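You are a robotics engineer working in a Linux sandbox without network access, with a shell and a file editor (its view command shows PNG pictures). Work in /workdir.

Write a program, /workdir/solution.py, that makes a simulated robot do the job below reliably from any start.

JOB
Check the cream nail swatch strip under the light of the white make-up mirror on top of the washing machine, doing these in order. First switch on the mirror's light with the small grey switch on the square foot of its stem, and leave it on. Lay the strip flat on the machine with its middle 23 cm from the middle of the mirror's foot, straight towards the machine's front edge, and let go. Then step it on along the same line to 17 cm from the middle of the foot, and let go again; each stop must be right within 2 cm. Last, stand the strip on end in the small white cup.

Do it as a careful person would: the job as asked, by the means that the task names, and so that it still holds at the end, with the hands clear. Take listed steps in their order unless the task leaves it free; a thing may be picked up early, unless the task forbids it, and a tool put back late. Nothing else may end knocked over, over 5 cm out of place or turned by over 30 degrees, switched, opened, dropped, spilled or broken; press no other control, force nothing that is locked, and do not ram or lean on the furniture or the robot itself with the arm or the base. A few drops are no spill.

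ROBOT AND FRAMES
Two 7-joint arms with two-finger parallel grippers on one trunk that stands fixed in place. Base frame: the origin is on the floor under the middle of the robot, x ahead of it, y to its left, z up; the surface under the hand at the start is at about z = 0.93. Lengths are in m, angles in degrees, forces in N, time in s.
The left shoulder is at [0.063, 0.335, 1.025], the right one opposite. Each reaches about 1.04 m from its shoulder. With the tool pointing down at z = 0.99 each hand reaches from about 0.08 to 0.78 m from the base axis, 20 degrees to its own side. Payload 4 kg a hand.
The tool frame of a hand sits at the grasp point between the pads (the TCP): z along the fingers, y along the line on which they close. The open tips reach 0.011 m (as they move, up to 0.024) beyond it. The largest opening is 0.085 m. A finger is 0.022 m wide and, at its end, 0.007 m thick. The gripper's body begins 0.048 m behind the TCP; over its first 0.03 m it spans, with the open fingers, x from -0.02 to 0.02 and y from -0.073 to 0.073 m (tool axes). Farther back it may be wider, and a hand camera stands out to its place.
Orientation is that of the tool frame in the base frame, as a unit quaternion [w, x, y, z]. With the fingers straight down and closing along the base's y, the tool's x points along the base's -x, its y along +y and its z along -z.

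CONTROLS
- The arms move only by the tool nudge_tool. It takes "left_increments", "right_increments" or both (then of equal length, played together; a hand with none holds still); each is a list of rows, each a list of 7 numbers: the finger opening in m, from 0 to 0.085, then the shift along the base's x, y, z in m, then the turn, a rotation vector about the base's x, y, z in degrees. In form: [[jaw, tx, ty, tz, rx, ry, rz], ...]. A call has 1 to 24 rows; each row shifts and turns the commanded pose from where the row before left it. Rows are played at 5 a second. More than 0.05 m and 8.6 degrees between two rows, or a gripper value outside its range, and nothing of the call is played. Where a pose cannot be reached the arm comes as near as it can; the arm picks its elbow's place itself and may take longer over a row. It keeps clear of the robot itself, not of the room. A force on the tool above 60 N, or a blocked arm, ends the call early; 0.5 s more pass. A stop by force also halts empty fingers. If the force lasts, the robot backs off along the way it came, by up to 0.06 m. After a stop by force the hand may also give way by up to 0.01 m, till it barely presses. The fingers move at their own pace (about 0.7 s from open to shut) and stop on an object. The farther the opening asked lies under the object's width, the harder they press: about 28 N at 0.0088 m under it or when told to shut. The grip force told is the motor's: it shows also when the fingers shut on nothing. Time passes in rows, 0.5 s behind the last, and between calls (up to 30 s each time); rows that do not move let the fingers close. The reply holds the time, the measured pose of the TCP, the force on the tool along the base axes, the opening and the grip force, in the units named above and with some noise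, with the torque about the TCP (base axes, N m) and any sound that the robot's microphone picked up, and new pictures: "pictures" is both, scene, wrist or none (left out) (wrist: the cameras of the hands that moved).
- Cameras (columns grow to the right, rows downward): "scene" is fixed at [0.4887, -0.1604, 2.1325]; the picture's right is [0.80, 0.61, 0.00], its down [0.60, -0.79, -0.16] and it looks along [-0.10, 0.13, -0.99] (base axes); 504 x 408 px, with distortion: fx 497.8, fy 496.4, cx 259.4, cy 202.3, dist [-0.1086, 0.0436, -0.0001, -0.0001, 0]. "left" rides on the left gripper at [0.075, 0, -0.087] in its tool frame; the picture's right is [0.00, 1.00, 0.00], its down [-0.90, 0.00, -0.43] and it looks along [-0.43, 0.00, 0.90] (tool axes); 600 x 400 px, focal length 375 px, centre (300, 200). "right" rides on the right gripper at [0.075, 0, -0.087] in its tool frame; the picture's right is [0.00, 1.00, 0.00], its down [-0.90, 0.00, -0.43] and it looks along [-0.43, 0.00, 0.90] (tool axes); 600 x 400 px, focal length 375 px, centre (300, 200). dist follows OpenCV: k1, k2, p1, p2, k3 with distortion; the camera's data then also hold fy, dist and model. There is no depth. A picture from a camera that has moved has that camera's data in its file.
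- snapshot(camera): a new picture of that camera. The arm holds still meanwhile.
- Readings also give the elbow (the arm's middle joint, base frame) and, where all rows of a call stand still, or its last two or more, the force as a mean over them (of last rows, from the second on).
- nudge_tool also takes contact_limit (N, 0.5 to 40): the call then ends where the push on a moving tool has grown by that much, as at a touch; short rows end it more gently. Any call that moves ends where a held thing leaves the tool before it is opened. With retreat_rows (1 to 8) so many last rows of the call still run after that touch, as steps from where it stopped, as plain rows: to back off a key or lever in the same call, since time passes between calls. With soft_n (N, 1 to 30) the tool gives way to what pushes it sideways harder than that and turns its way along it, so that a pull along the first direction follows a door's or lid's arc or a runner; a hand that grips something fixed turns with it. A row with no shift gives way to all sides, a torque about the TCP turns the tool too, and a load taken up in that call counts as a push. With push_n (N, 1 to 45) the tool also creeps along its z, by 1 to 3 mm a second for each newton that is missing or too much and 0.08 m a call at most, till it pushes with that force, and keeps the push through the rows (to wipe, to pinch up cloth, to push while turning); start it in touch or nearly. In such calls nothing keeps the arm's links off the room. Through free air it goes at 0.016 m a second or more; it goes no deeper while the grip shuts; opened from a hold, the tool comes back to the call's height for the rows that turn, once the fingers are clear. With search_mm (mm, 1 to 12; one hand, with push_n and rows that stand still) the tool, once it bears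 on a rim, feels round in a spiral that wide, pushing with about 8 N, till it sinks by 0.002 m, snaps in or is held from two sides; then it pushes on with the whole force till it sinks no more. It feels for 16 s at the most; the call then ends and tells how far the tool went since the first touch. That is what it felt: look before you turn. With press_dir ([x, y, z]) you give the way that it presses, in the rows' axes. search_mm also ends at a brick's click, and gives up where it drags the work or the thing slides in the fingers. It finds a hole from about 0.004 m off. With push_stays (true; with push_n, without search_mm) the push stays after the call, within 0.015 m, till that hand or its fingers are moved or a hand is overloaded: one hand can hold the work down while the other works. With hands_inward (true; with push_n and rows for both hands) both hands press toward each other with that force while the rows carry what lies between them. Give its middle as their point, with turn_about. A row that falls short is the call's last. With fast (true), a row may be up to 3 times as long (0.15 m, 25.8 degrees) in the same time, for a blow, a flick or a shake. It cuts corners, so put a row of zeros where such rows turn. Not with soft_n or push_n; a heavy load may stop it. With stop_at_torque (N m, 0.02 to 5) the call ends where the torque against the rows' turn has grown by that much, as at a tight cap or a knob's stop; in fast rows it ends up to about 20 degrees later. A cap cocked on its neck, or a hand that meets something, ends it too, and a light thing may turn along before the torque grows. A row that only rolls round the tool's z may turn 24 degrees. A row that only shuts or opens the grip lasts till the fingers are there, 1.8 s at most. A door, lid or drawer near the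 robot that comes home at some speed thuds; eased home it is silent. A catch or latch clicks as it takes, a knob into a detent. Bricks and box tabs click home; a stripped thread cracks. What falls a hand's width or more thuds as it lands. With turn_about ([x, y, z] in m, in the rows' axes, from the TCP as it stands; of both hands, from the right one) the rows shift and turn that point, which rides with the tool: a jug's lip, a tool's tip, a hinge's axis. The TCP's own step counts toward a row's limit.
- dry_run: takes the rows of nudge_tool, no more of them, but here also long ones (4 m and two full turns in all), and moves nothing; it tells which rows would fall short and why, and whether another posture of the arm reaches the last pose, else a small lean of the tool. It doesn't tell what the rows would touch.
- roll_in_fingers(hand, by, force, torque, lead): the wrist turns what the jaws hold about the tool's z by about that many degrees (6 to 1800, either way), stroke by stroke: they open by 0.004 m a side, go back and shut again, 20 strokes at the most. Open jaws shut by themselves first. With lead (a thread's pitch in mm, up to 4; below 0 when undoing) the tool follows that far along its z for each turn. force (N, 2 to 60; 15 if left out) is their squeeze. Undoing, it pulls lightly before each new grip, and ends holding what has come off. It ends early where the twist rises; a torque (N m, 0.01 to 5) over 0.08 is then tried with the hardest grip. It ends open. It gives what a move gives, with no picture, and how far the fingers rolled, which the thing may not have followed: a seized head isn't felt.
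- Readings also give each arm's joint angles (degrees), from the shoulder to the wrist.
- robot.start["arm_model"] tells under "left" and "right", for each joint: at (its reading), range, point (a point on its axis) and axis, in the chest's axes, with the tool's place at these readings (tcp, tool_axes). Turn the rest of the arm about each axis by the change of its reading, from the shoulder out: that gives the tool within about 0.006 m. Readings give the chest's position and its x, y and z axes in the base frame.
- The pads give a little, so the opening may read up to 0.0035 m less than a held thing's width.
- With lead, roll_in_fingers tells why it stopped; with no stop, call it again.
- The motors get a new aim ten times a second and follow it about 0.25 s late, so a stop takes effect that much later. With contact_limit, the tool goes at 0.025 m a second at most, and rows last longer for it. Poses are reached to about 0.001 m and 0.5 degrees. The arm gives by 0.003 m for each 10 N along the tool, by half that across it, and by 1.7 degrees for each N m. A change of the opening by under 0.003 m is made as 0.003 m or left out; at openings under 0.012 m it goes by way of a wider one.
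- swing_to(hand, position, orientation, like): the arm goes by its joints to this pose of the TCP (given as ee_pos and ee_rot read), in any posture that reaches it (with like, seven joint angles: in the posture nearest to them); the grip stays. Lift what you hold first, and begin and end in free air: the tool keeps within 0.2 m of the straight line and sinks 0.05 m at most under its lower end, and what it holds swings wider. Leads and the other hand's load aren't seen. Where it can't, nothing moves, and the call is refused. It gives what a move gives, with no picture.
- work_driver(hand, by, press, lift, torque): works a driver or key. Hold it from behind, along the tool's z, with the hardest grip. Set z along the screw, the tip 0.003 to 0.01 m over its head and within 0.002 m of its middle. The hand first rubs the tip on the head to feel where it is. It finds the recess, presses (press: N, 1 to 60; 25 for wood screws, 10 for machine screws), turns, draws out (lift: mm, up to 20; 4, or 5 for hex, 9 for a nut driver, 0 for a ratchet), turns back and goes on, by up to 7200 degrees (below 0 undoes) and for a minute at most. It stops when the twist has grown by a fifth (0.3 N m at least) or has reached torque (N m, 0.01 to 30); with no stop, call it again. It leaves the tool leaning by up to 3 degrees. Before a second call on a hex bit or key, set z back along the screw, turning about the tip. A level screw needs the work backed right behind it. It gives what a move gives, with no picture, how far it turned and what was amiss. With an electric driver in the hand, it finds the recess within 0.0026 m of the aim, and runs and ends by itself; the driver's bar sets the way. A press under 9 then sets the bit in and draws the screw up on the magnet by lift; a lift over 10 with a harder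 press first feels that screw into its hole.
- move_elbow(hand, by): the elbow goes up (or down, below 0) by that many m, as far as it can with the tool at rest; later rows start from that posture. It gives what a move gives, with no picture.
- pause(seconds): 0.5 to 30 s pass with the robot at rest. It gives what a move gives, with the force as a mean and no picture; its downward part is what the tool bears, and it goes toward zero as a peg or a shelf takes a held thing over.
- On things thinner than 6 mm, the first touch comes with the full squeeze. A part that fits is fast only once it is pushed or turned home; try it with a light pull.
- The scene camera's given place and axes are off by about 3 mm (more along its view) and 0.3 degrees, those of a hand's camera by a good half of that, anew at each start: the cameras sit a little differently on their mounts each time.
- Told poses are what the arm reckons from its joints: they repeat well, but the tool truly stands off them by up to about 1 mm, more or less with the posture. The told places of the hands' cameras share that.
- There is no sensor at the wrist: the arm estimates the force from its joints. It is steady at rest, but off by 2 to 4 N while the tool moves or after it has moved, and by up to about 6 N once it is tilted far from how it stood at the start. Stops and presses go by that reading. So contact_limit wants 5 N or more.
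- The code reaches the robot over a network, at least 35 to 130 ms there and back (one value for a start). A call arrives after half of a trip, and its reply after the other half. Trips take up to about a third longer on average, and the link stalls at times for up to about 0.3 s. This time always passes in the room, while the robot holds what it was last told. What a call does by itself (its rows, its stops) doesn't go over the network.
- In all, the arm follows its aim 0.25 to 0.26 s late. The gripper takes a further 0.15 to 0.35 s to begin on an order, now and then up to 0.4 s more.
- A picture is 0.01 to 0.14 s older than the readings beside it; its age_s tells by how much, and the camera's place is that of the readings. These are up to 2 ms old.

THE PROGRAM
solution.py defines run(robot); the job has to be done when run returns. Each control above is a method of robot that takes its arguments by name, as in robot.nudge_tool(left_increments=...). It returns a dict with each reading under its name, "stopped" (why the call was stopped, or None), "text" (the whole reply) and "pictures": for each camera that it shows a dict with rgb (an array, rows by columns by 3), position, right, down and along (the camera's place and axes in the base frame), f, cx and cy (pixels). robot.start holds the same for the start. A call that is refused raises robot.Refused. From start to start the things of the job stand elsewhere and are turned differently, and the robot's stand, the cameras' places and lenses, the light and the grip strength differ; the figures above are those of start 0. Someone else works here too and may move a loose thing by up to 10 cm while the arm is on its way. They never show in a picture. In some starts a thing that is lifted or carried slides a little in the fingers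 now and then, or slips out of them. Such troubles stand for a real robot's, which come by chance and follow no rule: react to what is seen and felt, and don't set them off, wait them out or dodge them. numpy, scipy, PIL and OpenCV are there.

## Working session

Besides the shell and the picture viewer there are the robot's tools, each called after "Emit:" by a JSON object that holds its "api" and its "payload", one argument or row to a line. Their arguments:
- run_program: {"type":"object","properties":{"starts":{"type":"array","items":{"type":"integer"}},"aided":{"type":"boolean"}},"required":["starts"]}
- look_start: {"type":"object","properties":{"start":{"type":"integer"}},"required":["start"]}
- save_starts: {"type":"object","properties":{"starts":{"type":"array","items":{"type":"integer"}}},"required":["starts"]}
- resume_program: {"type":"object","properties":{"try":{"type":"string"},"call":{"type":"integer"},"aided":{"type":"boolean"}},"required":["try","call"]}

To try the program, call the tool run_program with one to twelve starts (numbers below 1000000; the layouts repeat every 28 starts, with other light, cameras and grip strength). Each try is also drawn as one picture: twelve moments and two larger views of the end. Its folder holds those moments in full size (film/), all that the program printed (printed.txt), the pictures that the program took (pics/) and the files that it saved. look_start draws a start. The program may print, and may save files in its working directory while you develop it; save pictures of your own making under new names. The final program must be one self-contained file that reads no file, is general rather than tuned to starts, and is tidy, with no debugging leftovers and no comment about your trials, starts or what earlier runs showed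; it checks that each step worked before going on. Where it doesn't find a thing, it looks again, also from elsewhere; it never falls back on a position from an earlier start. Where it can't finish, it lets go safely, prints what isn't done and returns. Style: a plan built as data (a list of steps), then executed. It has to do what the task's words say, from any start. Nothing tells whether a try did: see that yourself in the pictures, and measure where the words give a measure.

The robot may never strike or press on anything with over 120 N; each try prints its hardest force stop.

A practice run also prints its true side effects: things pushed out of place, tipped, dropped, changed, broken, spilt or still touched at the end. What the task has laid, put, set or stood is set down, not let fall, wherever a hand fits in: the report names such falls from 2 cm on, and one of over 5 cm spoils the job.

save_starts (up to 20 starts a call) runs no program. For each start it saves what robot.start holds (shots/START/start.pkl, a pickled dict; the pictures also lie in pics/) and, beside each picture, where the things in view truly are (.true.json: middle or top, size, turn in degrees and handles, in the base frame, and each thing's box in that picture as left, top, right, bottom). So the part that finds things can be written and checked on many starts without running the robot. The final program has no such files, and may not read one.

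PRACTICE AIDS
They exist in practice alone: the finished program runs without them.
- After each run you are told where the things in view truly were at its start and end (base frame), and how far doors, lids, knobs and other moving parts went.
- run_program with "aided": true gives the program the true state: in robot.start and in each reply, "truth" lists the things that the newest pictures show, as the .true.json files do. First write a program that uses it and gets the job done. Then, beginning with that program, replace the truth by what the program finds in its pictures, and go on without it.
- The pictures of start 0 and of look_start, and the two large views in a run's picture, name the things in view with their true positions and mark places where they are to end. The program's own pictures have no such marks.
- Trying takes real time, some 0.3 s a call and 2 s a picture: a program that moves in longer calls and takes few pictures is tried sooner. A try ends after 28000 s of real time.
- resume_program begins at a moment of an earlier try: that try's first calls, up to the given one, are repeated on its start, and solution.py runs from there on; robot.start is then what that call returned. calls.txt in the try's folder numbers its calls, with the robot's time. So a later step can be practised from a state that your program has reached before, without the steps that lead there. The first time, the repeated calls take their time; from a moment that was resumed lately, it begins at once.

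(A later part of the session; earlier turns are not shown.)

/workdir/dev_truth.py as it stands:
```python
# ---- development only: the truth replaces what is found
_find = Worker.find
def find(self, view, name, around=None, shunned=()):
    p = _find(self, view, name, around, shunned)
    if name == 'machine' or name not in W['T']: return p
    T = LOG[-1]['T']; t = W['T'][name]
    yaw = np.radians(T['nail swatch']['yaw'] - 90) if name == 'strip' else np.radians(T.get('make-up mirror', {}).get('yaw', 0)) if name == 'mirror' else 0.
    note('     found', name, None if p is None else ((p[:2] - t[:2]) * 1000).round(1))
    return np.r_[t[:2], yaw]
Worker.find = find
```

Emit:
{"api": "run_program", "payload": {
  "starts": [60,75,76,78,79,80],
  "aided": true
}}

```text
start 60: the program ran to its end; ended at 157 s after 74 calls; force stops 0; side effects: none; picture: runs/012_start60/film.png
truly, at the start (base frame, m): mirror light switch middle [0.904, -0.075, 0.958], turned to -0.0 degrees (shut 0.0, open 24.0); nail swatch middle [0.779, -0.194, 0.937], turned 90.0 degrees; washer top top [0.675, -0.025, 0.93], turned -90.0 degrees; rinsing cup middle [0.834, 0.167, 0.968], turned -16.0 degrees; washer power button middle [0.344, -0.205, 0.84], slid to -0.0 (shut 0.0, open 0.002); washer program dial middle [0.336, -0.02, 0.856], turned to -0.0 degrees (shut 0.0, open 315.0); washer soap drawer middle [0.427, 0.191, 0.85], slid to 0.0 (shut 0.0, open 0.2); washer start button middle [0.344, -0.31, 0.84], slid to -0.0 (shut 0.0, open 0.002)
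truly, at the end (base frame, m): mirror light switch middle [0.904, -0.074, 0.958], turned to 24.0 degrees (shut 0.0, open 24.0); nail swatch middle [0.84, 0.165, 0.989], turned -130.0 degrees; washer top top [0.675, -0.025, 0.93], turned -90.0 degrees; rinsing cup middle [0.834, 0.167, 0.968], turned -16.0 degrees; lint screen middle [0.5, -0.54, 0.954], turned 0.0 degrees; dryer water tank middle [0.418, -0.482, 0.848], slid to 0.0 (shut 0.0, open 0.2); washer soap drawer middle [0.427, 0.191, 0.85], slid to 0.0 (shut 0.0, open 0.2); dryer program dial middle [0.336, -0.695, 0.856], turned to -0.0 degrees (shut 0.0, open 315.0)
truly, parts that move: mirror light switch turns from 0 (shut) to 24 (open) degrees: -0 at the start, -0 to 24 on the way, 24 at the end; washer power button slides from 0 (shut) to 2 (open) mm: -0 at the start, -0 to -0 on the way, -0 at the end; washer program dial turns from 0 (shut) to 315 (open) degrees: -0 at the start, -0 to -0 on the way, -0 at the end; washer soap drawer slides from 0 (shut) to 200 (open) mm: 0 at the start, 0 to 0 on the way, 0 at the end; washer start button slides from 0 (shut) to 2 (open) mm: -0 at the start, -0 to -0 on the way, -0 at the end; dryer water tank slides from 0 (shut) to 200 (open) mm: 0 at the start, 0 to 0 on the way, 0 at the end; make-up mirror lid turns from 0 (shut) to 92 (open) degrees: -0 at the start, -0 to -0 on the way, -0 at the end; make-up mirror head turns from 0 (shut) to 60 (open) degrees: 0 at the start, 0 to 0 on the way, 0 at the end

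start 75: the program ran to its end; ended at 173 s after 84 calls; force stops 0; side effects: none; picture: runs/012_start75/film.png
truly, at the start (base frame, m): mirror light switch middle [0.818, -0.123, 0.958], turned to -0.0 degrees (shut 0.0, open 24.0); nail swatch middle [0.44, -0.041, 0.937], turned 90.0 degrees; washer top top [0.625, -0.075, 0.93], turned -90.0 degrees; rinsing cup middle [0.498, 0.135, 0.968], turned 165.0 degrees; washer soap drawer middle [0.377, 0.141, 0.85], slid to 0.0 (shut 0.0, open 0.2); washer program dial middle [0.286, -0.07, 0.856], turned to -0.0 degrees (shut 0.0, open 315.0); gel polish pot middle [0.57, -0.265, 0.939], turned 0.0 degrees; washer power button middle [0.294, -0.255, 0.84], slid to -0.0 (shut 0.0, open 0.002); washer start button middle [0.294, -0.36, 0.84], slid to -0.0 (shut 0.0, open 0.002)
truly, at the end (base frame, m): mirror light switch middle [0.818, -0.121, 0.958], turned to 24.0 degrees (shut 0.0, open 24.0); nail swatch middle [0.498, 0.132, 0.989], turned -49.0 degrees; washer top top [0.625, -0.075, 0.93], turned -90.0 degrees; rinsing cup middle [0.498, 0.135, 0.968], turned 166.0 degrees; lint screen middle [0.45, -0.59, 0.954], turned 0.0 degrees; dryer water tank middle [0.368, -0.532, 0.848], slid to 0.0 (shut 0.0, open 0.2); gel polish pot middle [0.57, -0.265, 0.939], turned 0.0 degrees; washer soap drawer middle [0.377, 0.141, 0.85], slid to 0.0 (shut 0.0, open 0.2); dryer program dial middle [0.286, -0.745, 0.856], turned to -0.0 degrees (shut 0.0, open 315.0)
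truly, parts that move: mirror light switch turns from 0 (shut) to 24 (open) degrees: -0 at the start, -0 to 24 on the way, 24 at the end; washer soap drawer slides from 0 (shut) to 200 (open) mm: 0 at the start, 0 to 0 on the way, 0 at the end; washer program dial turns from 0 (shut) to 315 (open) degrees: -0 at the start, -0 to -0 on the way, -0 at the end; washer power button slides from 0 (shut) to 2 (open) mm: -0 at the start, -0 to -0 on the way, -0 at the end; washer start button slides from 0 (shut) to 2 (open) mm: -0 at the start, -0 to -0 on the way, -0 at the end; dryer water tank slides from 0 (shut) to 200 (open) mm: 0 at the start, 0 to 0 on the way, 0 at the end; dryer program dial turns from 0 (shut) to 315 (open) degrees: -0 at the start, -0 to -0 on the way, -0 at the end; make-up mirror head turns from 0 (shut) to 60 (open) degrees: 0 at the start, 0 to 0 on the way, 0 at the end

start 76: the program ran to its end; ended at 166 s after 82 calls; force stops 0; side effects: none; picture: runs/012_start76/film.png
truly, at the start (base frame, m): mirror light switch middle [0.665, -0.197, 0.958], turned to -0.0 degrees (shut 0.0, open 24.0); nail swatch middle [0.558, -0.021, 0.937], turned 90.0 degrees; washer top top [0.675, -0.025, 0.93], turned -90.0 degrees; rinsing cup middle [0.486, 0.107, 0.968], turned 48.0 degrees; make-up mirror head middle [0.628, -0.138, 1.13], turned to 0.0 degrees (shut 0.0, open 60.0); make-up mirror lid middle [0.598, -0.2, 0.956], turned to -0.0 degrees (shut 0.0, open 92.0); washer start button middle [0.344, -0.31, 0.84], slid to -0.0 (shut 0.0, open 0.002); washer program dial middle [0.336, -0.02, 0.856], turned to -0.0 degrees (shut 0.0, open 315.0); washer power button middle [0.344, -0.205, 0.84], slid to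 -0.0 (shut 0.0, open 0.002); washer soap drawer middle [0.427, 0.191, 0.85], slid to 0.0 (shut 0.0, open 0.2); make-up mirror middle [0.628, -0.164, 1.03], turned 0.0 degrees; gel polish pot middle [0.667, -0.31, 0.939], turned 0.0 degrees; lint screen middle [0.5, -0.54, 0.954], turned 0.0 degrees; dryer water tank middle [0.418, -0.482, 0.848], slid to 0.0 (shut 0.0, open 0.2)
truly, at the end (base frame, m): mirror light switch middle [0.664, -0.197, 0.958], turned to 23.9 degrees (shut 0.0, open 24.0); nail swatch middle [0.485, 0.107, 0.989], turned -89.0 degrees; washer top top [0.675, -0.025, 0.93], turned -90.0 degrees; rinsing cup middle [0.486, 0.107, 0.968], turned 48.0 degrees; lint screen middle [0.5, -0.54, 0.954], turned 0.0 degrees; dryer water tank middle [0.418, -0.482, 0.848], slid to 0.0 (shut 0.0, open 0.2); lint ball middle [0.47, -0.7, 0.935], turned 150.0 degrees; washer soap drawer middle [0.427, 0.191, 0.85], slid to 0.0 (shut 0.0, open 0.2); make-up mirror lid middle [0.597, -0.201, 0.956], turned to -0.0 degrees (shut 0.0, open 92.0); lint ball middle [0.44, -0.74, 0.935], turned 0.0 degrees; dryer program dial middle [0.336, -0.695, 0.856], turned to -0.0 degrees (shut 0.0, open 315.0); make-up mirror head middle [0.628, -0.14, 1.13], turned to 0.0 degrees (shut 0.0, open 60.0); water heater dial middle [0.485, 0.748, 0.96], turned to 90.0 degrees (shut 0.0, open 180.0); gel polish pot middle [0.667, -0.31, 0.939], turned 0.0 degrees; make-up mirror middle [0.628, -0.166, 1.03], turned -1.0 degrees; lint ball middle [0.57, -0.73, 0.935], turned 100.0 degrees
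truly, parts that move: mirror light switch turns from 0 (shut) to 24 (open) degrees: -0 at the start, -0 to 23.9 on the way, 23.9 at the end; make-up mirror head turns from 0 (shut) to 60 (open) degrees: 0 at the start, 0 to 0 on the way, 0 at the end; make-up mirror lid turns from 0 (shut) to 92 (open) degrees: -0 at the start, -0 to -0 on the way, -0 at the end; washer start button slides from 0 (shut) to 2 (open) mm: -0 at the start, -0 to -0 on the way, -0 at the end; washer program dial turns from 0 (shut) to 315 (open) degrees: -0 at the start, -0 to -0 on the way, -0 at the end; washer power button slides from 0 (shut) to 2 (open) mm: -0 at the start, -0 to -0 on the way, -0 at the end; washer soap drawer slides from 0 (shut) to 200 (open) mm: 0 at the start, 0 to 0 on the way, 0 at the end; dryer water tank slides from 0 (shut) to 200 (open) mm: 0 at the start, 0 to 0 on the way, 0 at the end

start 78: the program ran to its end; ended at 165 s after 74 calls; force stops 0; side effects: none; picture: runs/012_start78/film.png
truly, at the start (base frame, m): mirror light switch middle [0.663, 0.075, 0.958], turned to -0.0 degrees (shut 0.0, open 24.0); nail swatch middle [0.361, -0.307, 0.937], turned 90.0 degrees; washer top top [0.625, -0.025, 0.93], turned -90.0 degrees; rinsing cup middle [0.608, 0.228, 0.968], turned -113.0 degrees; make-up mirror head middle [0.626, 0.134, 1.13], turned to 0.0 degrees (shut 0.0, open 60.0); washer soap drawer middle [0.377, 0.191, 0.85], slid to 0.0 (shut 0.0, open 0.2); make-up mirror lid middle [0.596, 0.072, 0.956], turned to -0.0 degrees (shut 0.0, open 92.0); make-up mirror middle [0.626, 0.108, 1.03], turned 0.0 degrees; gel polish pot middle [0.57, -0.233, 0.939], turned 0.0 degrees; washer program dial middle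 [0.286, -0.02, 0.856], turned to -0.0 degrees (shut 0.0, open 315.0); washer power button middle [0.294, -0.205, 0.84], slid to -0.0 (shut 0.0, open 0.002); washer start button middle [0.294, -0.31, 0.84], slid to -0.0 (shut 0.0, open 0.002)
truly, at the end (base frame, m): mirror light switch middle [0.663, 0.077, 0.958], turned to 24.0 degrees (shut 0.0, open 24.0); nail swatch middle [0.612, 0.226, 0.989], turned -150.0 degrees; washer top top [0.625, -0.025, 0.93], turned -90.0 degrees; rinsing cup middle [0.608, 0.228, 0.968], turned -113.0 degrees; lint screen middle [0.45, -0.54, 0.954], turned 0.0 degrees; dryer water tank middle [0.368, -0.482, 0.848], slid to 0.0 (shut 0.0, open 0.2); lint ball middle [0.42, -0.7, 0.935], turned 150.0 degrees; gel polish pot middle [0.57, -0.233, 0.939], turned 0.0 degrees; washer soap drawer middle [0.377, 0.191, 0.85], slid to 0.0 (shut 0.0, open 0.2); water heater dial middle [0.435, 0.748, 0.96], turned to 90.0 degrees (shut 0.0, open 180.0); dryer program dial middle [0.286, -0.695, 0.856], turned to -0.0 degrees (shut 0.0, open 315.0); make-up mirror head middle [0.626, 0.134, 1.13], turned to 0.0 degrees (shut 0.0, open 60.0); lint ball middle [0.52, -0.73, 0.935], turned 100.0 degrees; lint ball middle [0.45, -0.78, 0.935], turned 50.0 degrees
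truly, parts that move: mirror light switch turns from 0 (shut) to 24 (open) degrees: -0 at the start, -0 to 24 on the way, 24 at the end; make-up mirror head turns from 0 (shut) to 60 (open) degrees: 0 at the start, 0 to 0 on the way, 0 at the end; washer soap drawer slides from 0 (shut) to 200 (open) mm: 0 at the start, 0 to 0 on the way, 0 at the end; make-up mirror lid turns from 0 (shut) to 92 (open) degrees: -0 at the start, -0 to -0 on the way, -0 at the end; washer program dial turns from 0 (shut) to 315 (open) degrees: -0 at the start, -0 to -0 on the way, -0 at the end; washer power button slides from 0 (shut) to 2 (open) mm: -0 at the start, -0 to -0 on the way, -0 at the end; washer start button slides from 0 (shut) to 2 (open) mm: -0 at the start, -0 to -0 on the way, -0 at the end; water heater dial turns from 0 (shut) to 180 (open) degrees: 90 at the start, 90 to 90 on the way, 90 at the end

start 79: the program ran to its end; ended at 167 s after 74 calls; force stops 0; side effects: none; picture: runs/012_start79/film.png
truly, at the start (base frame, m): mirror light switch middle [0.877, -0.17, 0.958], turned to -0.0 degrees (shut 0.0, open 24.0); nail swatch middle [0.55, -0.135, 0.937], turned 90.0 degrees; washer top top [0.725, -0.025, 0.93], turned -90.0 degrees; rinsing cup middle [0.456, 0.1, 0.968], turned 75.0 degrees; washer power button middle [0.394, -0.205, 0.84], slid to -0.0 (shut 0.0, open 0.002); washer program dial middle [0.386, -0.02, 0.856], turned to -0.0 degrees (shut 0.0, open 315.0); washer start button middle [0.394, -0.31, 0.84], slid to -0.0 (shut 0.0, open 0.002); washer soap drawer middle [0.477, 0.191, 0.85], slid to 0.0 (shut 0.0, open 0.2)
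truly, at the end (base frame, m): mirror light switch middle [0.877, -0.168, 0.958], turned to 24.0 degrees (shut 0.0, open 24.0); nail swatch middle [0.457, 0.098, 0.989], turned -170.0 degrees; washer top top [0.725, -0.025, 0.93], turned -90.0 degrees; rinsing cup middle [0.456, 0.1, 0.968], turned 75.0 degrees; lint screen middle [0.55, -0.54, 0.954], turned 0.0 degrees; washer start button middle [0.394, -0.31, 0.84], slid to -0.0 (shut 0.0, open 0.002); dryer water tank middle [0.468, -0.482, 0.848], slid to 0.0 (shut 0.0, open 0.2); washer power button middle [0.394, -0.205, 0.84], slid to -0.0 (shut 0.0, open 0.002); lint ball middle [0.52, -0.7, 0.935], turned 150.0 degrees; washer soap drawer middle [0.477, 0.191, 0.85], slid to 0.0 (shut 0.0, open 0.2); dryer program dial middle [0.386, -0.695, 0.856], turned to -0.0 degrees (shut 0.0, open 315.0); water heater dial middle [0.535, 0.748, 0.96], turned to 90.0 degrees (shut 0.0, open 180.0)
truly, parts that move: mirror light switch turns from 0 (shut) to 24 (open) degrees: -0 at the start, -0 to 24 on the way, 24 at the end; washer power button slides from 0 (shut) to 2 (open) mm: -0 at the start, -0 to -0 on the way, -0 at the end; washer program dial turns from 0 (shut) to 315 (open) degrees: -0 at the start, -0 to -0 on the way, -0 at the end; washer start button slides from 0 (shut) to 2 (open) mm: -0 at the start, -0 to -0 on the way, -0 at the end; washer soap drawer slides from 0 (shut) to 200 (open) mm: 0 at the start, 0 to 0 on the way, 0 at the end; water heater dial turns from 0 (shut) to 180 (open) degrees: 90 at the start, 90 to 90 on the way, 90 at the end; dryer water tank slides from 0 (shut) to 200 (open) mm: 0 at the start, 0 to 0 on the way, 0 at the end; make-up mirror head turns from 0 (shut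) to 60 (open) degrees: 0 at the start, 0 to 0 on the way, 0 at the end

start 80: the program ran to its end; ended at 169 s after 74 calls; force stops 0; side effects: none; picture: runs/012_start80/film.png
truly, at the start (base frame, m): mirror light switch middle [0.717, 0.082, 0.958], turned to -0.0 degrees (shut 0.0, open 24.0); nail swatch middle [0.402, -0.006, 0.937], turned 90.0 degrees; washer top top [0.625, -0.075, 0.93], turned -90.0 degrees; rinsing cup middle [0.367, 0.225, 0.968], turned -45.0 degrees; washer program dial middle [0.286, -0.07, 0.856], turned to -0.0 degrees (shut 0.0, open 315.0); make-up mirror head middle [0.68, 0.141, 1.13], turned to 0.0 degrees (shut 0.0, open 60.0); gel polish pot middle [0.57, -0.305, 0.939], turned 0.0 degrees; washer power button middle [0.294, -0.255, 0.84], slid to -0.0 (shut 0.0, open 0.002); make-up mirror lid middle [0.65, 0.079, 0.956], turned to -0.0 degrees (shut 0.0, open 92.0); washer soap drawer middle [0.377, 0.141, 0.85], slid to 0.0 (shut 0.0, open 0.2)
truly, at the end (base frame, m): mirror light switch middle [0.717, 0.083, 0.958], turned to 24.0 degrees (shut 0.0, open 24.0); nail swatch middle [0.366, 0.227, 0.989], turned 9.0 degrees; washer top top [0.625, -0.075, 0.93], turned -90.0 degrees; rinsing cup middle [0.367, 0.226, 0.968], turned -45.0 degrees; lint screen middle [0.45, -0.59, 0.954], turned 0.0 degrees; dryer water tank middle [0.368, -0.532, 0.848], slid to 0.0 (shut 0.0, open 0.2); gel polish pot middle [0.57, -0.305, 0.939], turned 0.0 degrees; water heater dial middle [0.435, 0.698, 0.96], turned to 90.0 degrees (shut 0.0, open 180.0); washer soap drawer middle [0.377, 0.141, 0.85], slid to 0.0 (shut 0.0, open 0.2); dryer program dial middle [0.286, -0.745, 0.856],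 turned to -0.0 degrees (shut 0.0, open 315.0); make-up mirror head middle [0.68, 0.14, 1.13], turned to 0.0 degrees (shut 0.0, open 60.0)
truly, parts that move: mirror light switch turns from 0 (shut) to 24 (open) degrees: -0 at the start, -0 to 24 on the way, 24 at the end; washer program dial turns from 0 (shut) to 315 (open) degrees: -0 at the start, -0 to -0 on the way, -0 at the end; make-up mirror head turns from 0 (shut) to 60 (open) degrees: 0 at the start, 0 to 0 on the way, 0 at the end; washer power button slides from 0 (shut) to 2 (open) mm: -0 at the start, -0 to -0 on the way, -0 at the end; make-up mirror lid turns from 0 (shut) to 92 (open) degrees: -0 at the start, -0 to -0 on the way, -0 at the end; washer soap drawer slides from 0 (shut) to 200 (open) mm: 0 at the start, 0 to 0 on the way, 0 at the end; water heater dial turns from 0 (shut) to 180 (open) degrees: 90 at the start, 90 to 90 on the way, 90 at the end; washer start button slides from 0 (shut) to 2 (open) mm: -0 at the start, -0 to -0 on the way, -0 at the end
```

```bash
cd /workdir; python3 brief.py 12 | head -120; cat mk.sh; wc -l src/*.py
```

```text
== runs/012_start60
3:Cright,1.0472,1.0472 5:mirror 0.1 e[ 0.8 -2.4] lit False 9:low 0.026 14:mirror 0.2 e[ 0. -2.] lit True DONE
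 15:Cright,0.,0.5236,0.,0.,0. 17:strip -0.1 e[-2.3 -2. ] 30:strip 0.1 e[-2.1 -1.5] DONE
 32:Cright,0.,0.5236,-0.02,0.,0. 34:strip 0.0 e[-2.3 -1.7] 47:strip 0.6 e[-1.7 -2. ] DONE
 49:Cleft,0.,0.8378,-0.039,0.,-0.6981,-3.1416,-0.06 49:Cleft,0.,0.8378,-0.039,0.,-0.6981,-3.1416,-0.06 53:strip 0.8 e[0.4 1. ] 60:Cleft,-0.6981,-3.1416,-0.06 63:cup 0.0 e[-1.1 2. ] 74:incup True DONE
== runs/012_start75
3:Cright,1.0472,0.8727 5:mirror -0.2 e[-1.2 0.5] lit False 9:low 0.0269 14:mirror 0.2 e[-1.6 0.8] lit True DONE
 15:Cleft,0.,0.2618,0.,0.,0. 19:strip -0.4 e[-0.7 1.2] 22:LEFT('strip' 24:Cleft,0.,0.2618,0.,0.,0. 27:strip -0.2 e[-0.9 0.5] 27:Cleft,0.,0.7854,0.,0.,0. 29:strip -0.4 e[-2.3 1. ] 37:low 0.0032 42:strip -0.2 e[-1.5 1.5] DONE
 44:Cleft,0.,0.7854,0.,0.,0. 46:strip -0.4 e[-1.5 1.7] 59:strip -0.2 e[-1.5 1. ] DONE
 61:Cleft,0.,0.8378,-0.039,0.,0.6981,3.1416,-0.06 61:Cleft,0.,0.8378,-0.039,0.,0.6981,3.1416,-0.06 63:strip 0.0 e[-1.5 1. ] 70:Cleft,0.6981,3.1416,-0.06 73:cup 0.0 e[-0.2 -1.9] 84:incup True DONE
== runs/012_start76
3:Cright,1.0472,0.8727 5:mirror -0.1 e[-1.1 3.4] lit False 9:low 0.0223 13:mirror -1.0 e[-0.5 4. ] lit True DONE
 14:Cleft,0.,0.5236,0.,0.,0. 18:strip 0.4 e[0.5 0.1] 31:strip 0.0 e[-0.4 0.3] DONE
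 33:Cleft,0.,0.5236,-0.02,0.,0. 35:strip -0.4 e[-1.  0.5] 48:strip -0.2 e[-0.4 0.3] DONE
 50:Cleft,0.,0.6981,-0.039,0.,-1.7453,-3.1416,0.06 50:Cleft,0.,0.6981,-0.039,0.,-1.7453,-3.1416,0.06 52:strip -0.4 e[-0.5 0.6] 55:LEFT('strip' 57:LEFT('strip' 57:Cright,0.,0.5236,-0.039,0.,0.,-3.1416,-0.06 62:strip 0.4 e[-0.5 2.9] 69:Cright,0.,-3.1416,-0.06 72:cup 0.0 e[-0.5 -1.5] 82:incup True DONE
== runs/012_start78
3:Cright,1.0472,0.8727 5:mirror 0.0 e[ 0.8 -0.4] lit False 9:low 0.027 13:mirror 0.2 e[ 0.7 -0.3] lit True DONE
 14:Cright,0.,0.,-0.02,0.,0. 16:strip 0.0 e[-1.9 0.5] 30:strip 0.0 e[-1.9 -0.6] DONE
 32:Cleft,0.,0.5236,-0.02,0.,0. 36:strip -0.4 e[-0.2 0.7] 49:strip -0.4 e[-0.5 1.3] DONE
 51:Cleft,0.,0.5236,-0.039,0.,-1.0472,-3.1416,-0.06 51:Cleft,0.,0.5236,-0.039,0.,-1.0472,-3.1416,-0.06 53:strip -0.4 e[-0.5 1.4] 60:Cleft,-1.0472,-3.1416,-0.06 63:cup 0.0 e[1.7 1.8] 74:incup True DONE
== runs/012_start79
3:Cright,1.0472,0.8727 5:mirror 0.1 e[ 0.3 -1. ] lit False 9:low 0.0263 14:mirror 0.2 e[ 0.6 -0.9] lit True DONE
 15:Cleft,0.,0.5236,0.,0.,0. 19:strip 0.0 e[-0.8 -0.4] 32:strip -0.6 e[-0.8 -0.3] DONE
 34:Cleft,0.,0.7854,0.,0.,0. 36:strip -0.8 e[-1.2 -0. ] 49:strip -0.6 e[-0.9 -0.1] DONE
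 51:Cleft,0.,0.8378,-0.039,0.,-1.3963,-3.1416,0.06 51:Cleft,0.,0.8378,-0.039,0.,-1.3963,-3.1416,0.06 53:strip -0.6 e[-1.1 -0. ] 60:Cleft,-1.3963,-3.1416,0.06 64:cup 0.0 e[1.5 0.8] 68:low 0.004 74:incup True DONE
== runs/012_start80
3:Cright,1.0472,0.8727 5:mirror -0.2 e[-2.1 0.1] lit False 9:low 0.0273 14:mirror 0.0 e[-2.8 0.7] lit True DONE
 15:Cleft,0.,0.2618,0.,0.,0. 19:strip 0.0 e[ 0.1 -0.2] 27:low 0.0028 32:strip 0.4 e[ 0.7 -0.4] DONE
 34:Cleft,0.,0.5236,0.,0.,0. 36:strip 0.5 e[-0.5 0.1] 49:strip 0.2 e[-1. -0.6] DONE
 51:Cright,0.,0.8378,-0.039,0.,1.7453,3.1416,-0.06 51:Cright,0.,0.8378,-0.039,0.,1.7453,3.1416,-0.06 55:strip 0.2 e[-3.  0.2] 62:Cright,1.7453,3.1416,-0.06 65:cup 0.0 e[-2.3 2. ] 70:low 0.0061 74:incup True DONE
#!/bin/sh
cd /workdir; cat src/*.py > lib.py
if [ "$1" = final ]; then cp lib.py solution.py; elif [ "$1" = truth ]; then cat lib.py dev.py dev_truth.py > solution.py; else cat lib.py dev.py > solution.py; fi
python -c "import solution"; wc -l lib.py
  108 src/1_base.py
  284 src/2_see.py
   75 src/3_arm.py
  213 src/4_plan.py
  446 src/5_job.py
 1126 total
```

```bash
cd /workdir; cat src/1_base.py src/2_see.py
```

```text
"""Check a nail swatch strip under a make-up mirror's light, then stand it in a cup.

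The job is the list of steps in PLAN. Things are found by fitting outlines of
their shapes to the pictures, and a move is first tried on a model of the arm
and of what stands around it. Lengths are in m and angles in radians.

A place is (x, y, yaw) on the machine's top. A stance is a tool pose given as
(x, y, z, azimuth, lean, roll): the fingers lean from straight down towards the
azimuth, and with no roll the hand's camera is on that side, too.
"""
import contextlib
import copy
import itertools
from collections import namedtuple

import cv2
import numpy as np
from scipy import fft, ndimage
from scipy.spatial.transform import Rotation

HANDS = ("left", "right")
UP = np.array([0.0, 0.0, 1.0])
TOP = 0.93                                  # height of the machine's top
STRIP = np.array([0.100, 0.030, 0.014])     # length, width, thickness
CUP_HEIGHT, CUP_RADIUS, CUP_FLOOR = 0.075, 0.030, 0.008
# In the mirror's frame: origin under the foot, y towards the stem.
FOOT_MIDDLE = np.array([0.0, -0.004, 0.0])
ROCKER_ON_END = np.array([0.037, -0.023, 0.032])
HEAD_CENTRE = np.array([0.0, 0.025, 0.200])
WIDE, AROUND_STRIP, SHUT = 0.085, 0.046, 0.0    # finger openings
LIFT = 0.03                                 # how high the strip is carried
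POSE_SCALE = np.array([1, 1, 1, 0.3, 0.3, 0.3])     # weighs shifts against turns


class Setback(Exception):
    """Something didn't go as planned; the step may be tried again."""


# ---------------------------------------------------------------- geometry

def frame(position=(0, 0, 0), axes=np.eye(3)):
    """Rigid transform(s) as 4 x 4 matrices."""
    position, axes = np.asarray(position, float), np.asarray(axes, float)
    shape = np.broadcast_shapes(position.shape[:-1], axes.shape[:-2])
    pose = np.zeros(shape + (4, 4))
    pose[..., :3, :3], pose[..., :3, 3], pose[..., 3, 3] = axes, position, 1
    return pose


def columns(*values):
    return np.stack(np.broadcast_arrays(*values), -1).astype(float)


def grid(*axes):
    return np.array(list(itertools.product(*axes)), float)


def turn(order, *angles):
    """Rotation matrices from intrinsic Euler angles."""
    angles = columns(*angles)
    matrices = Rotation.from_euler(order, angles.reshape(-1, len(order))).as_matrix()
    return matrices.reshape(angles.shape[:-1] + (3, 3))


def standing(place):
    """The frame(s) of place(s) on the machine's top."""
    x, y, yaw = np.moveaxis(np.asarray(place, float), -1, 0)
    return frame(columns(x, y, TOP), turn("Z", yaw))


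def tool_pose(stance):
    azimuth, lean, roll = np.moveaxis(stance[..., 3:], -1, 0)
    return frame(stance[..., :3], turn("ZYZ", azimuth, np.pi - lean, np.pi + roll))


def stance_near(pose, stance):
    """Of the stances that give a pose, the one nearest to a given stance."""
    fingers = pose[:3, 2]
    azimuth = stance[3] + wrapped(np.arctan2(fingers[1], fingers[0]) - stance[3], np.pi)
    lean = np.arctan2(fingers[:2] @ heading(azimuth), -fingers[2])
    rest = turn("ZY", azimuth, np.pi - lean).T @ pose[:3, :3]
    roll = stance[5] + wrapped(np.arctan2(-rest[1, 0], -rest[0, 0]) - stance[5])
    return np.r_[pose[:3, 3], azimuth, lean, roll]


def carried(pose, points):
    """Points (m, 3) given in a frame or in n frames, in the base frame."""
    return points @ np.swapaxes(pose[..., :3, :3], -1, -2) + pose[..., None, :3, 3]


def difference(start, goal):
    """Shifts and rotation vectors (n, 6) that lead from n poses to n others."""
    spin = goal[:, :3, :3] @ np.swapaxes(start[:, :3, :3], 1, 2)
    return np.c_[goal[:, :3, 3] - start[:, :3, 3], Rotation.from_matrix(spin).as_rotvec()]


def heading(yaw):
    return columns(np.cos(yaw), np.sin(yaw))


def wrapped(angle, period=2 * np.pi):
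    return (angle + period / 2) % period - period / 2


def apart(a, b):
    return float(np.hypot(a[0] - b[0], a[1] - b[1]))


# -------------------------------------------------------------- perception

class View:
    """A picture as log brightness, yellowness and redness, with its camera."""

    def __init__(self, picture):
        self.camera = picture
        self.eye = np.asarray(picture["position"], float)
        self.axes = np.array([picture[k] for k in ("right", "down", "along")], float)
        rgb = cv2.GaussianBlur(np.asarray(picture["rgb"], np.float32), (0, 0), 0.7)
        red, green, blue = np.moveaxis(np.log(rgb + 6), -1, 0)
        self.light = (red + green + blue) / 3
        self.yellow = (red + green) / 2 - blue
        self.red = red - green
        self.clear = np.ones(self.light.shape, np.float32)

    def project(self, points):
        camera = self.camera
        x, y, depth = np.moveaxis((points - self.eye) @ self.axes.T, -1, 0)
        ahead = np.maximum(depth, 1e-3)
        x, y = x / ahead, y / ahead
        if "dist" in camera:
            k1, k2, p1, p2, k3 = camera["dist"]
            r = np.minimum(x * x + y * y, 1.0)
            gain = 1 + r * (k1 + r * (k2 + r * k3))
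            x, y = (x * gain + 2 * p1 * x * y + p2 * (r + 2 * x * x),
                    y * gain + 2 * p2 * x * y + p1 * (r + 2 * y * y))
        return (camera["cx"] + camera["f"] * x - 0.5,
                camera["cy"] + camera.get("fy", camera["f"]) * y - 0.5, depth)

    def sample(self, points, *layers):
        """The layers' values at the points, then whether the points can be seen."""
        u, v = (np.float32(np.clip(a, -9, 9999)).reshape(-1, a.shape[-1])
                for a in self.project(points)[:2])
        values = [cv2.remap(layer, u, v, cv2.INTER_LINEAR, borderMode=cv2.BORDER_REPLICATE)
                  for layer in layers]
        values.append(cv2.remap(self.clear, u, v, cv2.INTER_LINEAR) > 0.99)
        return [a.reshape(points.shape[:-1]) for a in values]

    def colour(self, pose, points):
        """Median light, yellowness and redness at a frame's points in sight, or NaN."""
        *layers, seen = self.sample(carried(pose, points), self.light, self.yellow, self.red)
        if seen.sum() < 5:
            return np.full(3, np.nan)
        return np.array([np.median(layer[seen]) for layer in layers])

    def hide_spheres(self, centres, radii):
        for u, v, depth, radius in zip(*self.project(centres), radii):
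            if depth > radius + 0.01 and abs(u) + abs(v) < 3000:
                size = self.camera["f"] * radius / depth
                cv2.circle(self.clear, (round(u), round(v)), int(size + 1), 0, -1)

    def hide_hull(self, points):
        u, v, depth = self.project(points)
        corners = np.clip(np.c_[u, v][depth > 0.01], -5000, 5000)
        if len(corners) > 2:
            cv2.fillConvexPoly(self.clear, cv2.convexHull(np.int32(corners)), 0)

    def without(self, points):
        """A copy in which the hull of these points is hidden."""
        view = copy.copy(self)
        view.clear = self.clear.copy()
        view.hide_hull(points)
        return view


def outline(corners, height, weight=1.0, tint=0.0, closed=True, near_side=False, spacing=0.004):
    """Points along a level path that has its lighter side on the left.

    A row holds a point, the way to the lighter side, a weight, whether the point
    only shows to a camera on its darker side, and how much yellow counts as light.
    """
    corners = np.array(corners, float)
    rows = []
    for a, b in zip(corners, np.roll(corners, -1, 0) if closed else corners[1:]):
        length = np.linalg.norm(b - a)
        count = max(1, round(length / spacing))
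        along = (b - a) / length
        rows += [[*(a + (b - a) * (k + 0.5) / count), height, -along[1], along[0], 0,
                  weight * length / count, near_side, tint] for k in range(count)]
    return np.array(rows)


def rectangle(x0, x1, y0, y1):
    return [(x0, y0), (x1, y0), (x1, y1), (x0, y1)]


def square(place, reach):
    """The bounds (x0, x1, y0, y1) round a place."""
    return np.repeat(place[:2], 2) + reach * np.array([-1, 1, -1, 1])


def circle(radius, count=32):
    return radius * heading(np.arange(count) * 2 * np.pi / count)


def ring(radius, height):
    return columns(*circle(radius).T, height)


def patch(x0, x1, y0, y1, height):
    return grid(np.linspace(x0, x1, 7), np.linspace(y0, y1, 5), [height])


def head_rim(radius, y):
    """A circle round the mirror head's middle, in the mirror's frame."""
    x, z = circle(radius, 48).T
    return HEAD_CENTRE + columns(x, y, z)


HEAD = np.vstack([head_rim(0.097, -0.012), head_rim(0.097, 0.012)])
LID = patch(-0.05, -0.01, -0.05, -0.025, 0.027)     # of the battery box in the mirror's foot


def looks_cream(view, pose):
    """The strip's face is yellower than its label, or a little yellower than the top."""
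    face = view.colour(pose, patch(-0.005, 0.042, -0.008, 0.008, STRIP[2]))
    label = view.colour(pose, patch(-0.04, -0.02, -0.008, 0.008, STRIP[2]))
    beside = grid(np.linspace(-0.005, 0.042, 7), (-0.038, -0.03, 0.03, 0.038), [0])
    light, yellow, _ = face - view.colour(pose, beside)
    return 0.06 < face[1] - label[1] < 0.25 or (0.025 < yellow < 0.09 and abs(light) < 0.25)


def looks_like_mirror(view, pose):
    """The rocker is a grey spot on the white foot."""
    rocker = view.colour(pose, ring(0.004, 0.029) + (0.037, -0.034, 0))
    around = view.colour(pose, ring(0.021, 0.022) + (0.037, -0.034, 0))
    lid = view.colour(pose, LID)
    return 0.15 < around[0] - rocker[0] and 0.22 < lid[0] - rocker[0] < 1.3 and lid[1] < 0.35


def looks_like_cup(view, pose):
    """A grey inside within a light rim."""
    inside, rim = (view.colour(pose, ring(radius, CUP_HEIGHT)) for radius in (0.016, 0.029))
    return 0.08 < rim[0] - inside[0] < 1.6 and rim[0] > 4.3 and inside[2] < 0.15


def looks_red(view, pose):
    return view.colour(pose, ring(0.008, 0.018))[2] > 0.4


def looks_white(view, pose):
    return view.colour(pose, patch(0.03, 0.3, -0.28, 0.28, 0))[1] < 0.35


# edges: outline rows; yaws: the turns to try; cell: how finely to search; least: the
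# lowest fits believed, of the whole outline and of its weakest side; test: a colour
# check, which isn't needed where the weakest side fits better than sure; screen: corners
# of a part of the thing that may hide its outline.
Shape = namedtuple("Shape", "edges yaws cell least test sure screen", defaults=(1.0, None))

SHAPES = {
    "machine": Shape(outline([(0.4, 0.325), (0, 0.325), (0, -0.325), (0.4, -0.325)], 0.0,
                             closed=False, spacing=0.01),
                     np.radians(np.arange(-30, 31, 1.5)), 0.005, (0.4, 0.1), looks_white),
    "mirror": Shape(np.vstack([
        outline(rectangle(0.030, 0.046, -0.048, -0.020)[::-1], 0.029, 2.5),
        outline([(-0.062, -0.057), (-0.040, -0.057), (-0.040, -0.065), (-0.020, -0.065),
                 (-0.020, -0.057), (0.001, -0.057), (0.001, -0.013), (-0.062, -0.013)], 0.027),
        outline([(0.005, -0.057), (0.069, -0.057), (0.069, -0.011), (0.005, -0.011)], 0.019, 0.6,
                closed=False),
        outline(rectangle(-0.070, 0.069, -0.007, 0.056), 0.019, 0.6),
    ]), np.radians(np.arange(-180, 180, 5)), 0.002, (0.45, 0.0), looks_like_mirror, 0.58, HEAD),
    "pot": Shape(outline(circle(0.022)[::-1], 0.018), np.zeros(1), 0.002, (0.4, 0.0), looks_red),
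    "cup": Shape(outline(circle(0.0266)[::-1], CUP_HEIGHT), np.zeros(1), 0.002,
                 (0.67, 0.35), looks_like_cup),
    "strip": Shape(np.vstack([
        outline(rectangle(-0.049, 0.049, -0.015, 0.015), 0.012, tint=3),
        outline(rectangle(-0.049, 0.049, -0.015, 0.015), 0.0, 0.5, tint=3, near_side=True),
        outline(rectangle(-0.0445, -0.0145, -0.012, 0.012), 0.015, 0.8, tint=-3),
    ]), np.radians(np.arange(-180, 180, 5)), 0.002, (0.46, -0.15), looks_cream, 0.58),
}

Sighting = namedtuple("Sighting", "place fit weakest seen")


def edge_scores(view, edges, poses, reach):
    """For each pose and outline point: how well it lies on an edge (to 1), its weight,
    and whether it is in sight."""
    points = carried(poses, edges[:, :3])
    across = edges[:, 3:6] @ np.swapaxes(poses[:, :3, :3], 1, 2)
    light, yellow, seen = view.sample(np.array([points + reach * across, points - reach * across]),
                                      view.light, view.yellow)
    sight = points - view.eye
    facing = (sight * across).sum(-1) > 0.1 * np.linalg.norm(sight, axis=-1)
    weight = edges[:, 6] * (facing | (edges[:, 7] == 0))
    step = np.subtract(*(light + edges[:, 8] * yellow))
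    return step / (0.06 + np.abs(step)), weight / weight.sum(1, keepdims=True), seen.all(0)


def settle(view, shape, guess):
    """Climb from a guessed place to the one where the outline fits best."""
    guess = np.array(guess, float)
    if shape.screen is not None:
        view = view.without(carried(standing(guess), shape.screen))
    pixel = np.linalg.norm(standing(guess)[:3, 3] - view.eye) / view.camera["f"]
    spin = shape.cell / np.abs(shape.edges[:, :2]).max() if len(shape.yaws) > 1 else 0
    moves = grid(*[(0, -s, s) if s else (0,) for s in (shape.cell, shape.cell, spin)])
    for scale in (1.0, 0.5, 0.25, 0.1):
        reach = max(1.3 * pixel, shape.cell * scale, 0.001)
        for _ in range(8):
            trials = guess + scale * moves
            score, weight, seen = edge_scores(view, shape.edges, standing(trials), reach)
            fit = (score * weight * seen).sum(1) / np.maximum((weight * seen).sum(1), 0.6)
            best = np.argmax(fit)
            guess = trials[best]
            if best == 0:
                break
    score, weight, seen = score[best], weight[best], seen[best]
    side = np.rint(np.arctan2(shape.edges[:, 4], shape.edges[:, 3]) * 2 / np.pi) % 4
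    sides = [np.average(score[seen], weights=(weight * (side == k))[seen]) for k in range(4)
             if weight[seen & (side == k)].sum() > 0.4 * weight[side == k].sum()]
    return Sighting(guess, fit[best], min(sides, default=0.0), weight[seen].sum())


def likely_places(view, shape, bounds, count=10):
    """Places within (x0, x1, y0, y1) where the outline correlates best with the picture."""
    edges = shape.edges[shape.edges[:, 7] == 0]
    border = np.hypot(edges[:, 0], edges[:, 1]).max() + 0.01
    xs, ys = (np.arange(low - border, high + border, shape.cell) for low, high in (bounds[:2], bounds[2:]))
    level = columns(xs[:, None], ys, TOP + np.median(edges[:, 2]))
    light, yellow, seen = view.sample(level, view.light, view.yellow)
    size = [fft.next_fast_len(n) for n in light.shape]
    fits = np.zeros((len(shape.yaws),) + light.shape, np.float32)
    for tint in np.unique(edges[:, 8]):
        slope = sum(unit * ndimage.gaussian_filter(light + tint * yellow, 1.1, order)
                    for unit, order in ((1, (1, 0)), (1j, (0, 1))))
        slope *= ndimage.binary_erosion(seen, iterations=2) / (0.015 + np.abs(slope))
        spectrum = fft.fft2(slope.astype(np.complex64), size)
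        x, y, _, across_x, across_y, _, weight = edges[edges[:, 8] == tint, :7].T
        for fit, spin in zip(fits, np.exp(1j * shape.yaws)):
            spots = np.round((x + 1j * y) * spin / shape.cell)
            kernel = np.zeros(size, np.complex64)
            np.add.at(kernel, (spots.real.astype(int), spots.imag.astype(int)),
                      (across_x + 1j * across_y) * spin * weight)
            fit += fft.ifft2(spectrum * fft.fft2(kernel).conj()).real[:len(xs), :len(ys)]
    fits *= ((xs >= bounds[0]) & (xs <= bounds[1]))[:, None] & (ys >= bounds[2]) & (ys <= bounds[3])
    peaks = np.argwhere((fits == ndimage.maximum_filter(fits, 9, mode="wrap")) & (fits > 0))
    peaks = peaks[np.argsort(-fits[tuple(peaks.T)])[:count]]
    return [(xs[i], ys[j], shape.yaws[k]) for k, i, j in peaks]


def believable(view, shape, sighting):
    place, fit, weakest, seen = sighting
    return (seen > 0.5 and fit > shape.least[0] and weakest > shape.least[1]
            and (weakest > shape.sure or shape.test(view, standing(place))))


def sightings(view, shape, bounds):
    """The believable sightings of a shape within bounds, the best first."""
    found = [settle(view, shape, place) for place in likely_places(view, shape, bounds)]
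    inside = [s for s in found if (bounds[::2] < s.place[:2]).all() and (s.place[:2] < bounds[1::2]).all()]
    return sorted((s for s in inside if believable(view, shape, s)), key=lambda s: -s.fit - s.weakest / 2)


def ring_is_lit(view, mirror):
    """Whether the ring on the head's face outshines the foot; None if it isn't in sight."""
    pose = standing(mirror)
    lights = [view.colour(pose, head_rim(radius, -0.008))[0] for radius in (0.075, 0.079, 0.083)]
    lead = np.max(lights) - view.colour(pose, LID)[0]
    return None if np.isnan(lead) else lead > -0.1


def stands_in_cup(view, cup):
    """Whether the strip's end shows over the cup's opening, yellower than the rim."""
    height = CUP_FLOOR + STRIP[0]
    cup = settle(view, SHAPES["cup"], cup)
    rim = view.colour(standing(cup.place), ring(0.029, CUP_HEIGHT))

    def is_cream(view, pose):
        light, yellow, _ = view.colour(pose, patch(-0.01, 0.01, -0.003, 0.003, height)) - rim
        return light > -0.15 and 0 < yellow < 0.2

    end = Shape(outline(rectangle(-0.015, 0.015, -0.007, 0.007), height, tint=3),
                np.radians(np.arange(-90, 90, 15)), 0.002, (0.66, 0.45), is_cream)
    return cup.fit > 0.4 and bool(sightings(view, end, square(cup.place, 0.026)))


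# Corners of what hides other things from a camera; by the machine it is the wall cabinet.
HULLS = {"machine": [grid((0.37, 0.7), np.linspace(-1, 1, 21), (0.52, 0.67))],
         "strip": [grid((-0.053, 0.053), (-0.017, 0.017), (-0.003, 0.017))],
         "mirror": [HEAD, grid((-0.066, 0.066), (-0.055, 0.053), (0.0, 0.026))]}
```

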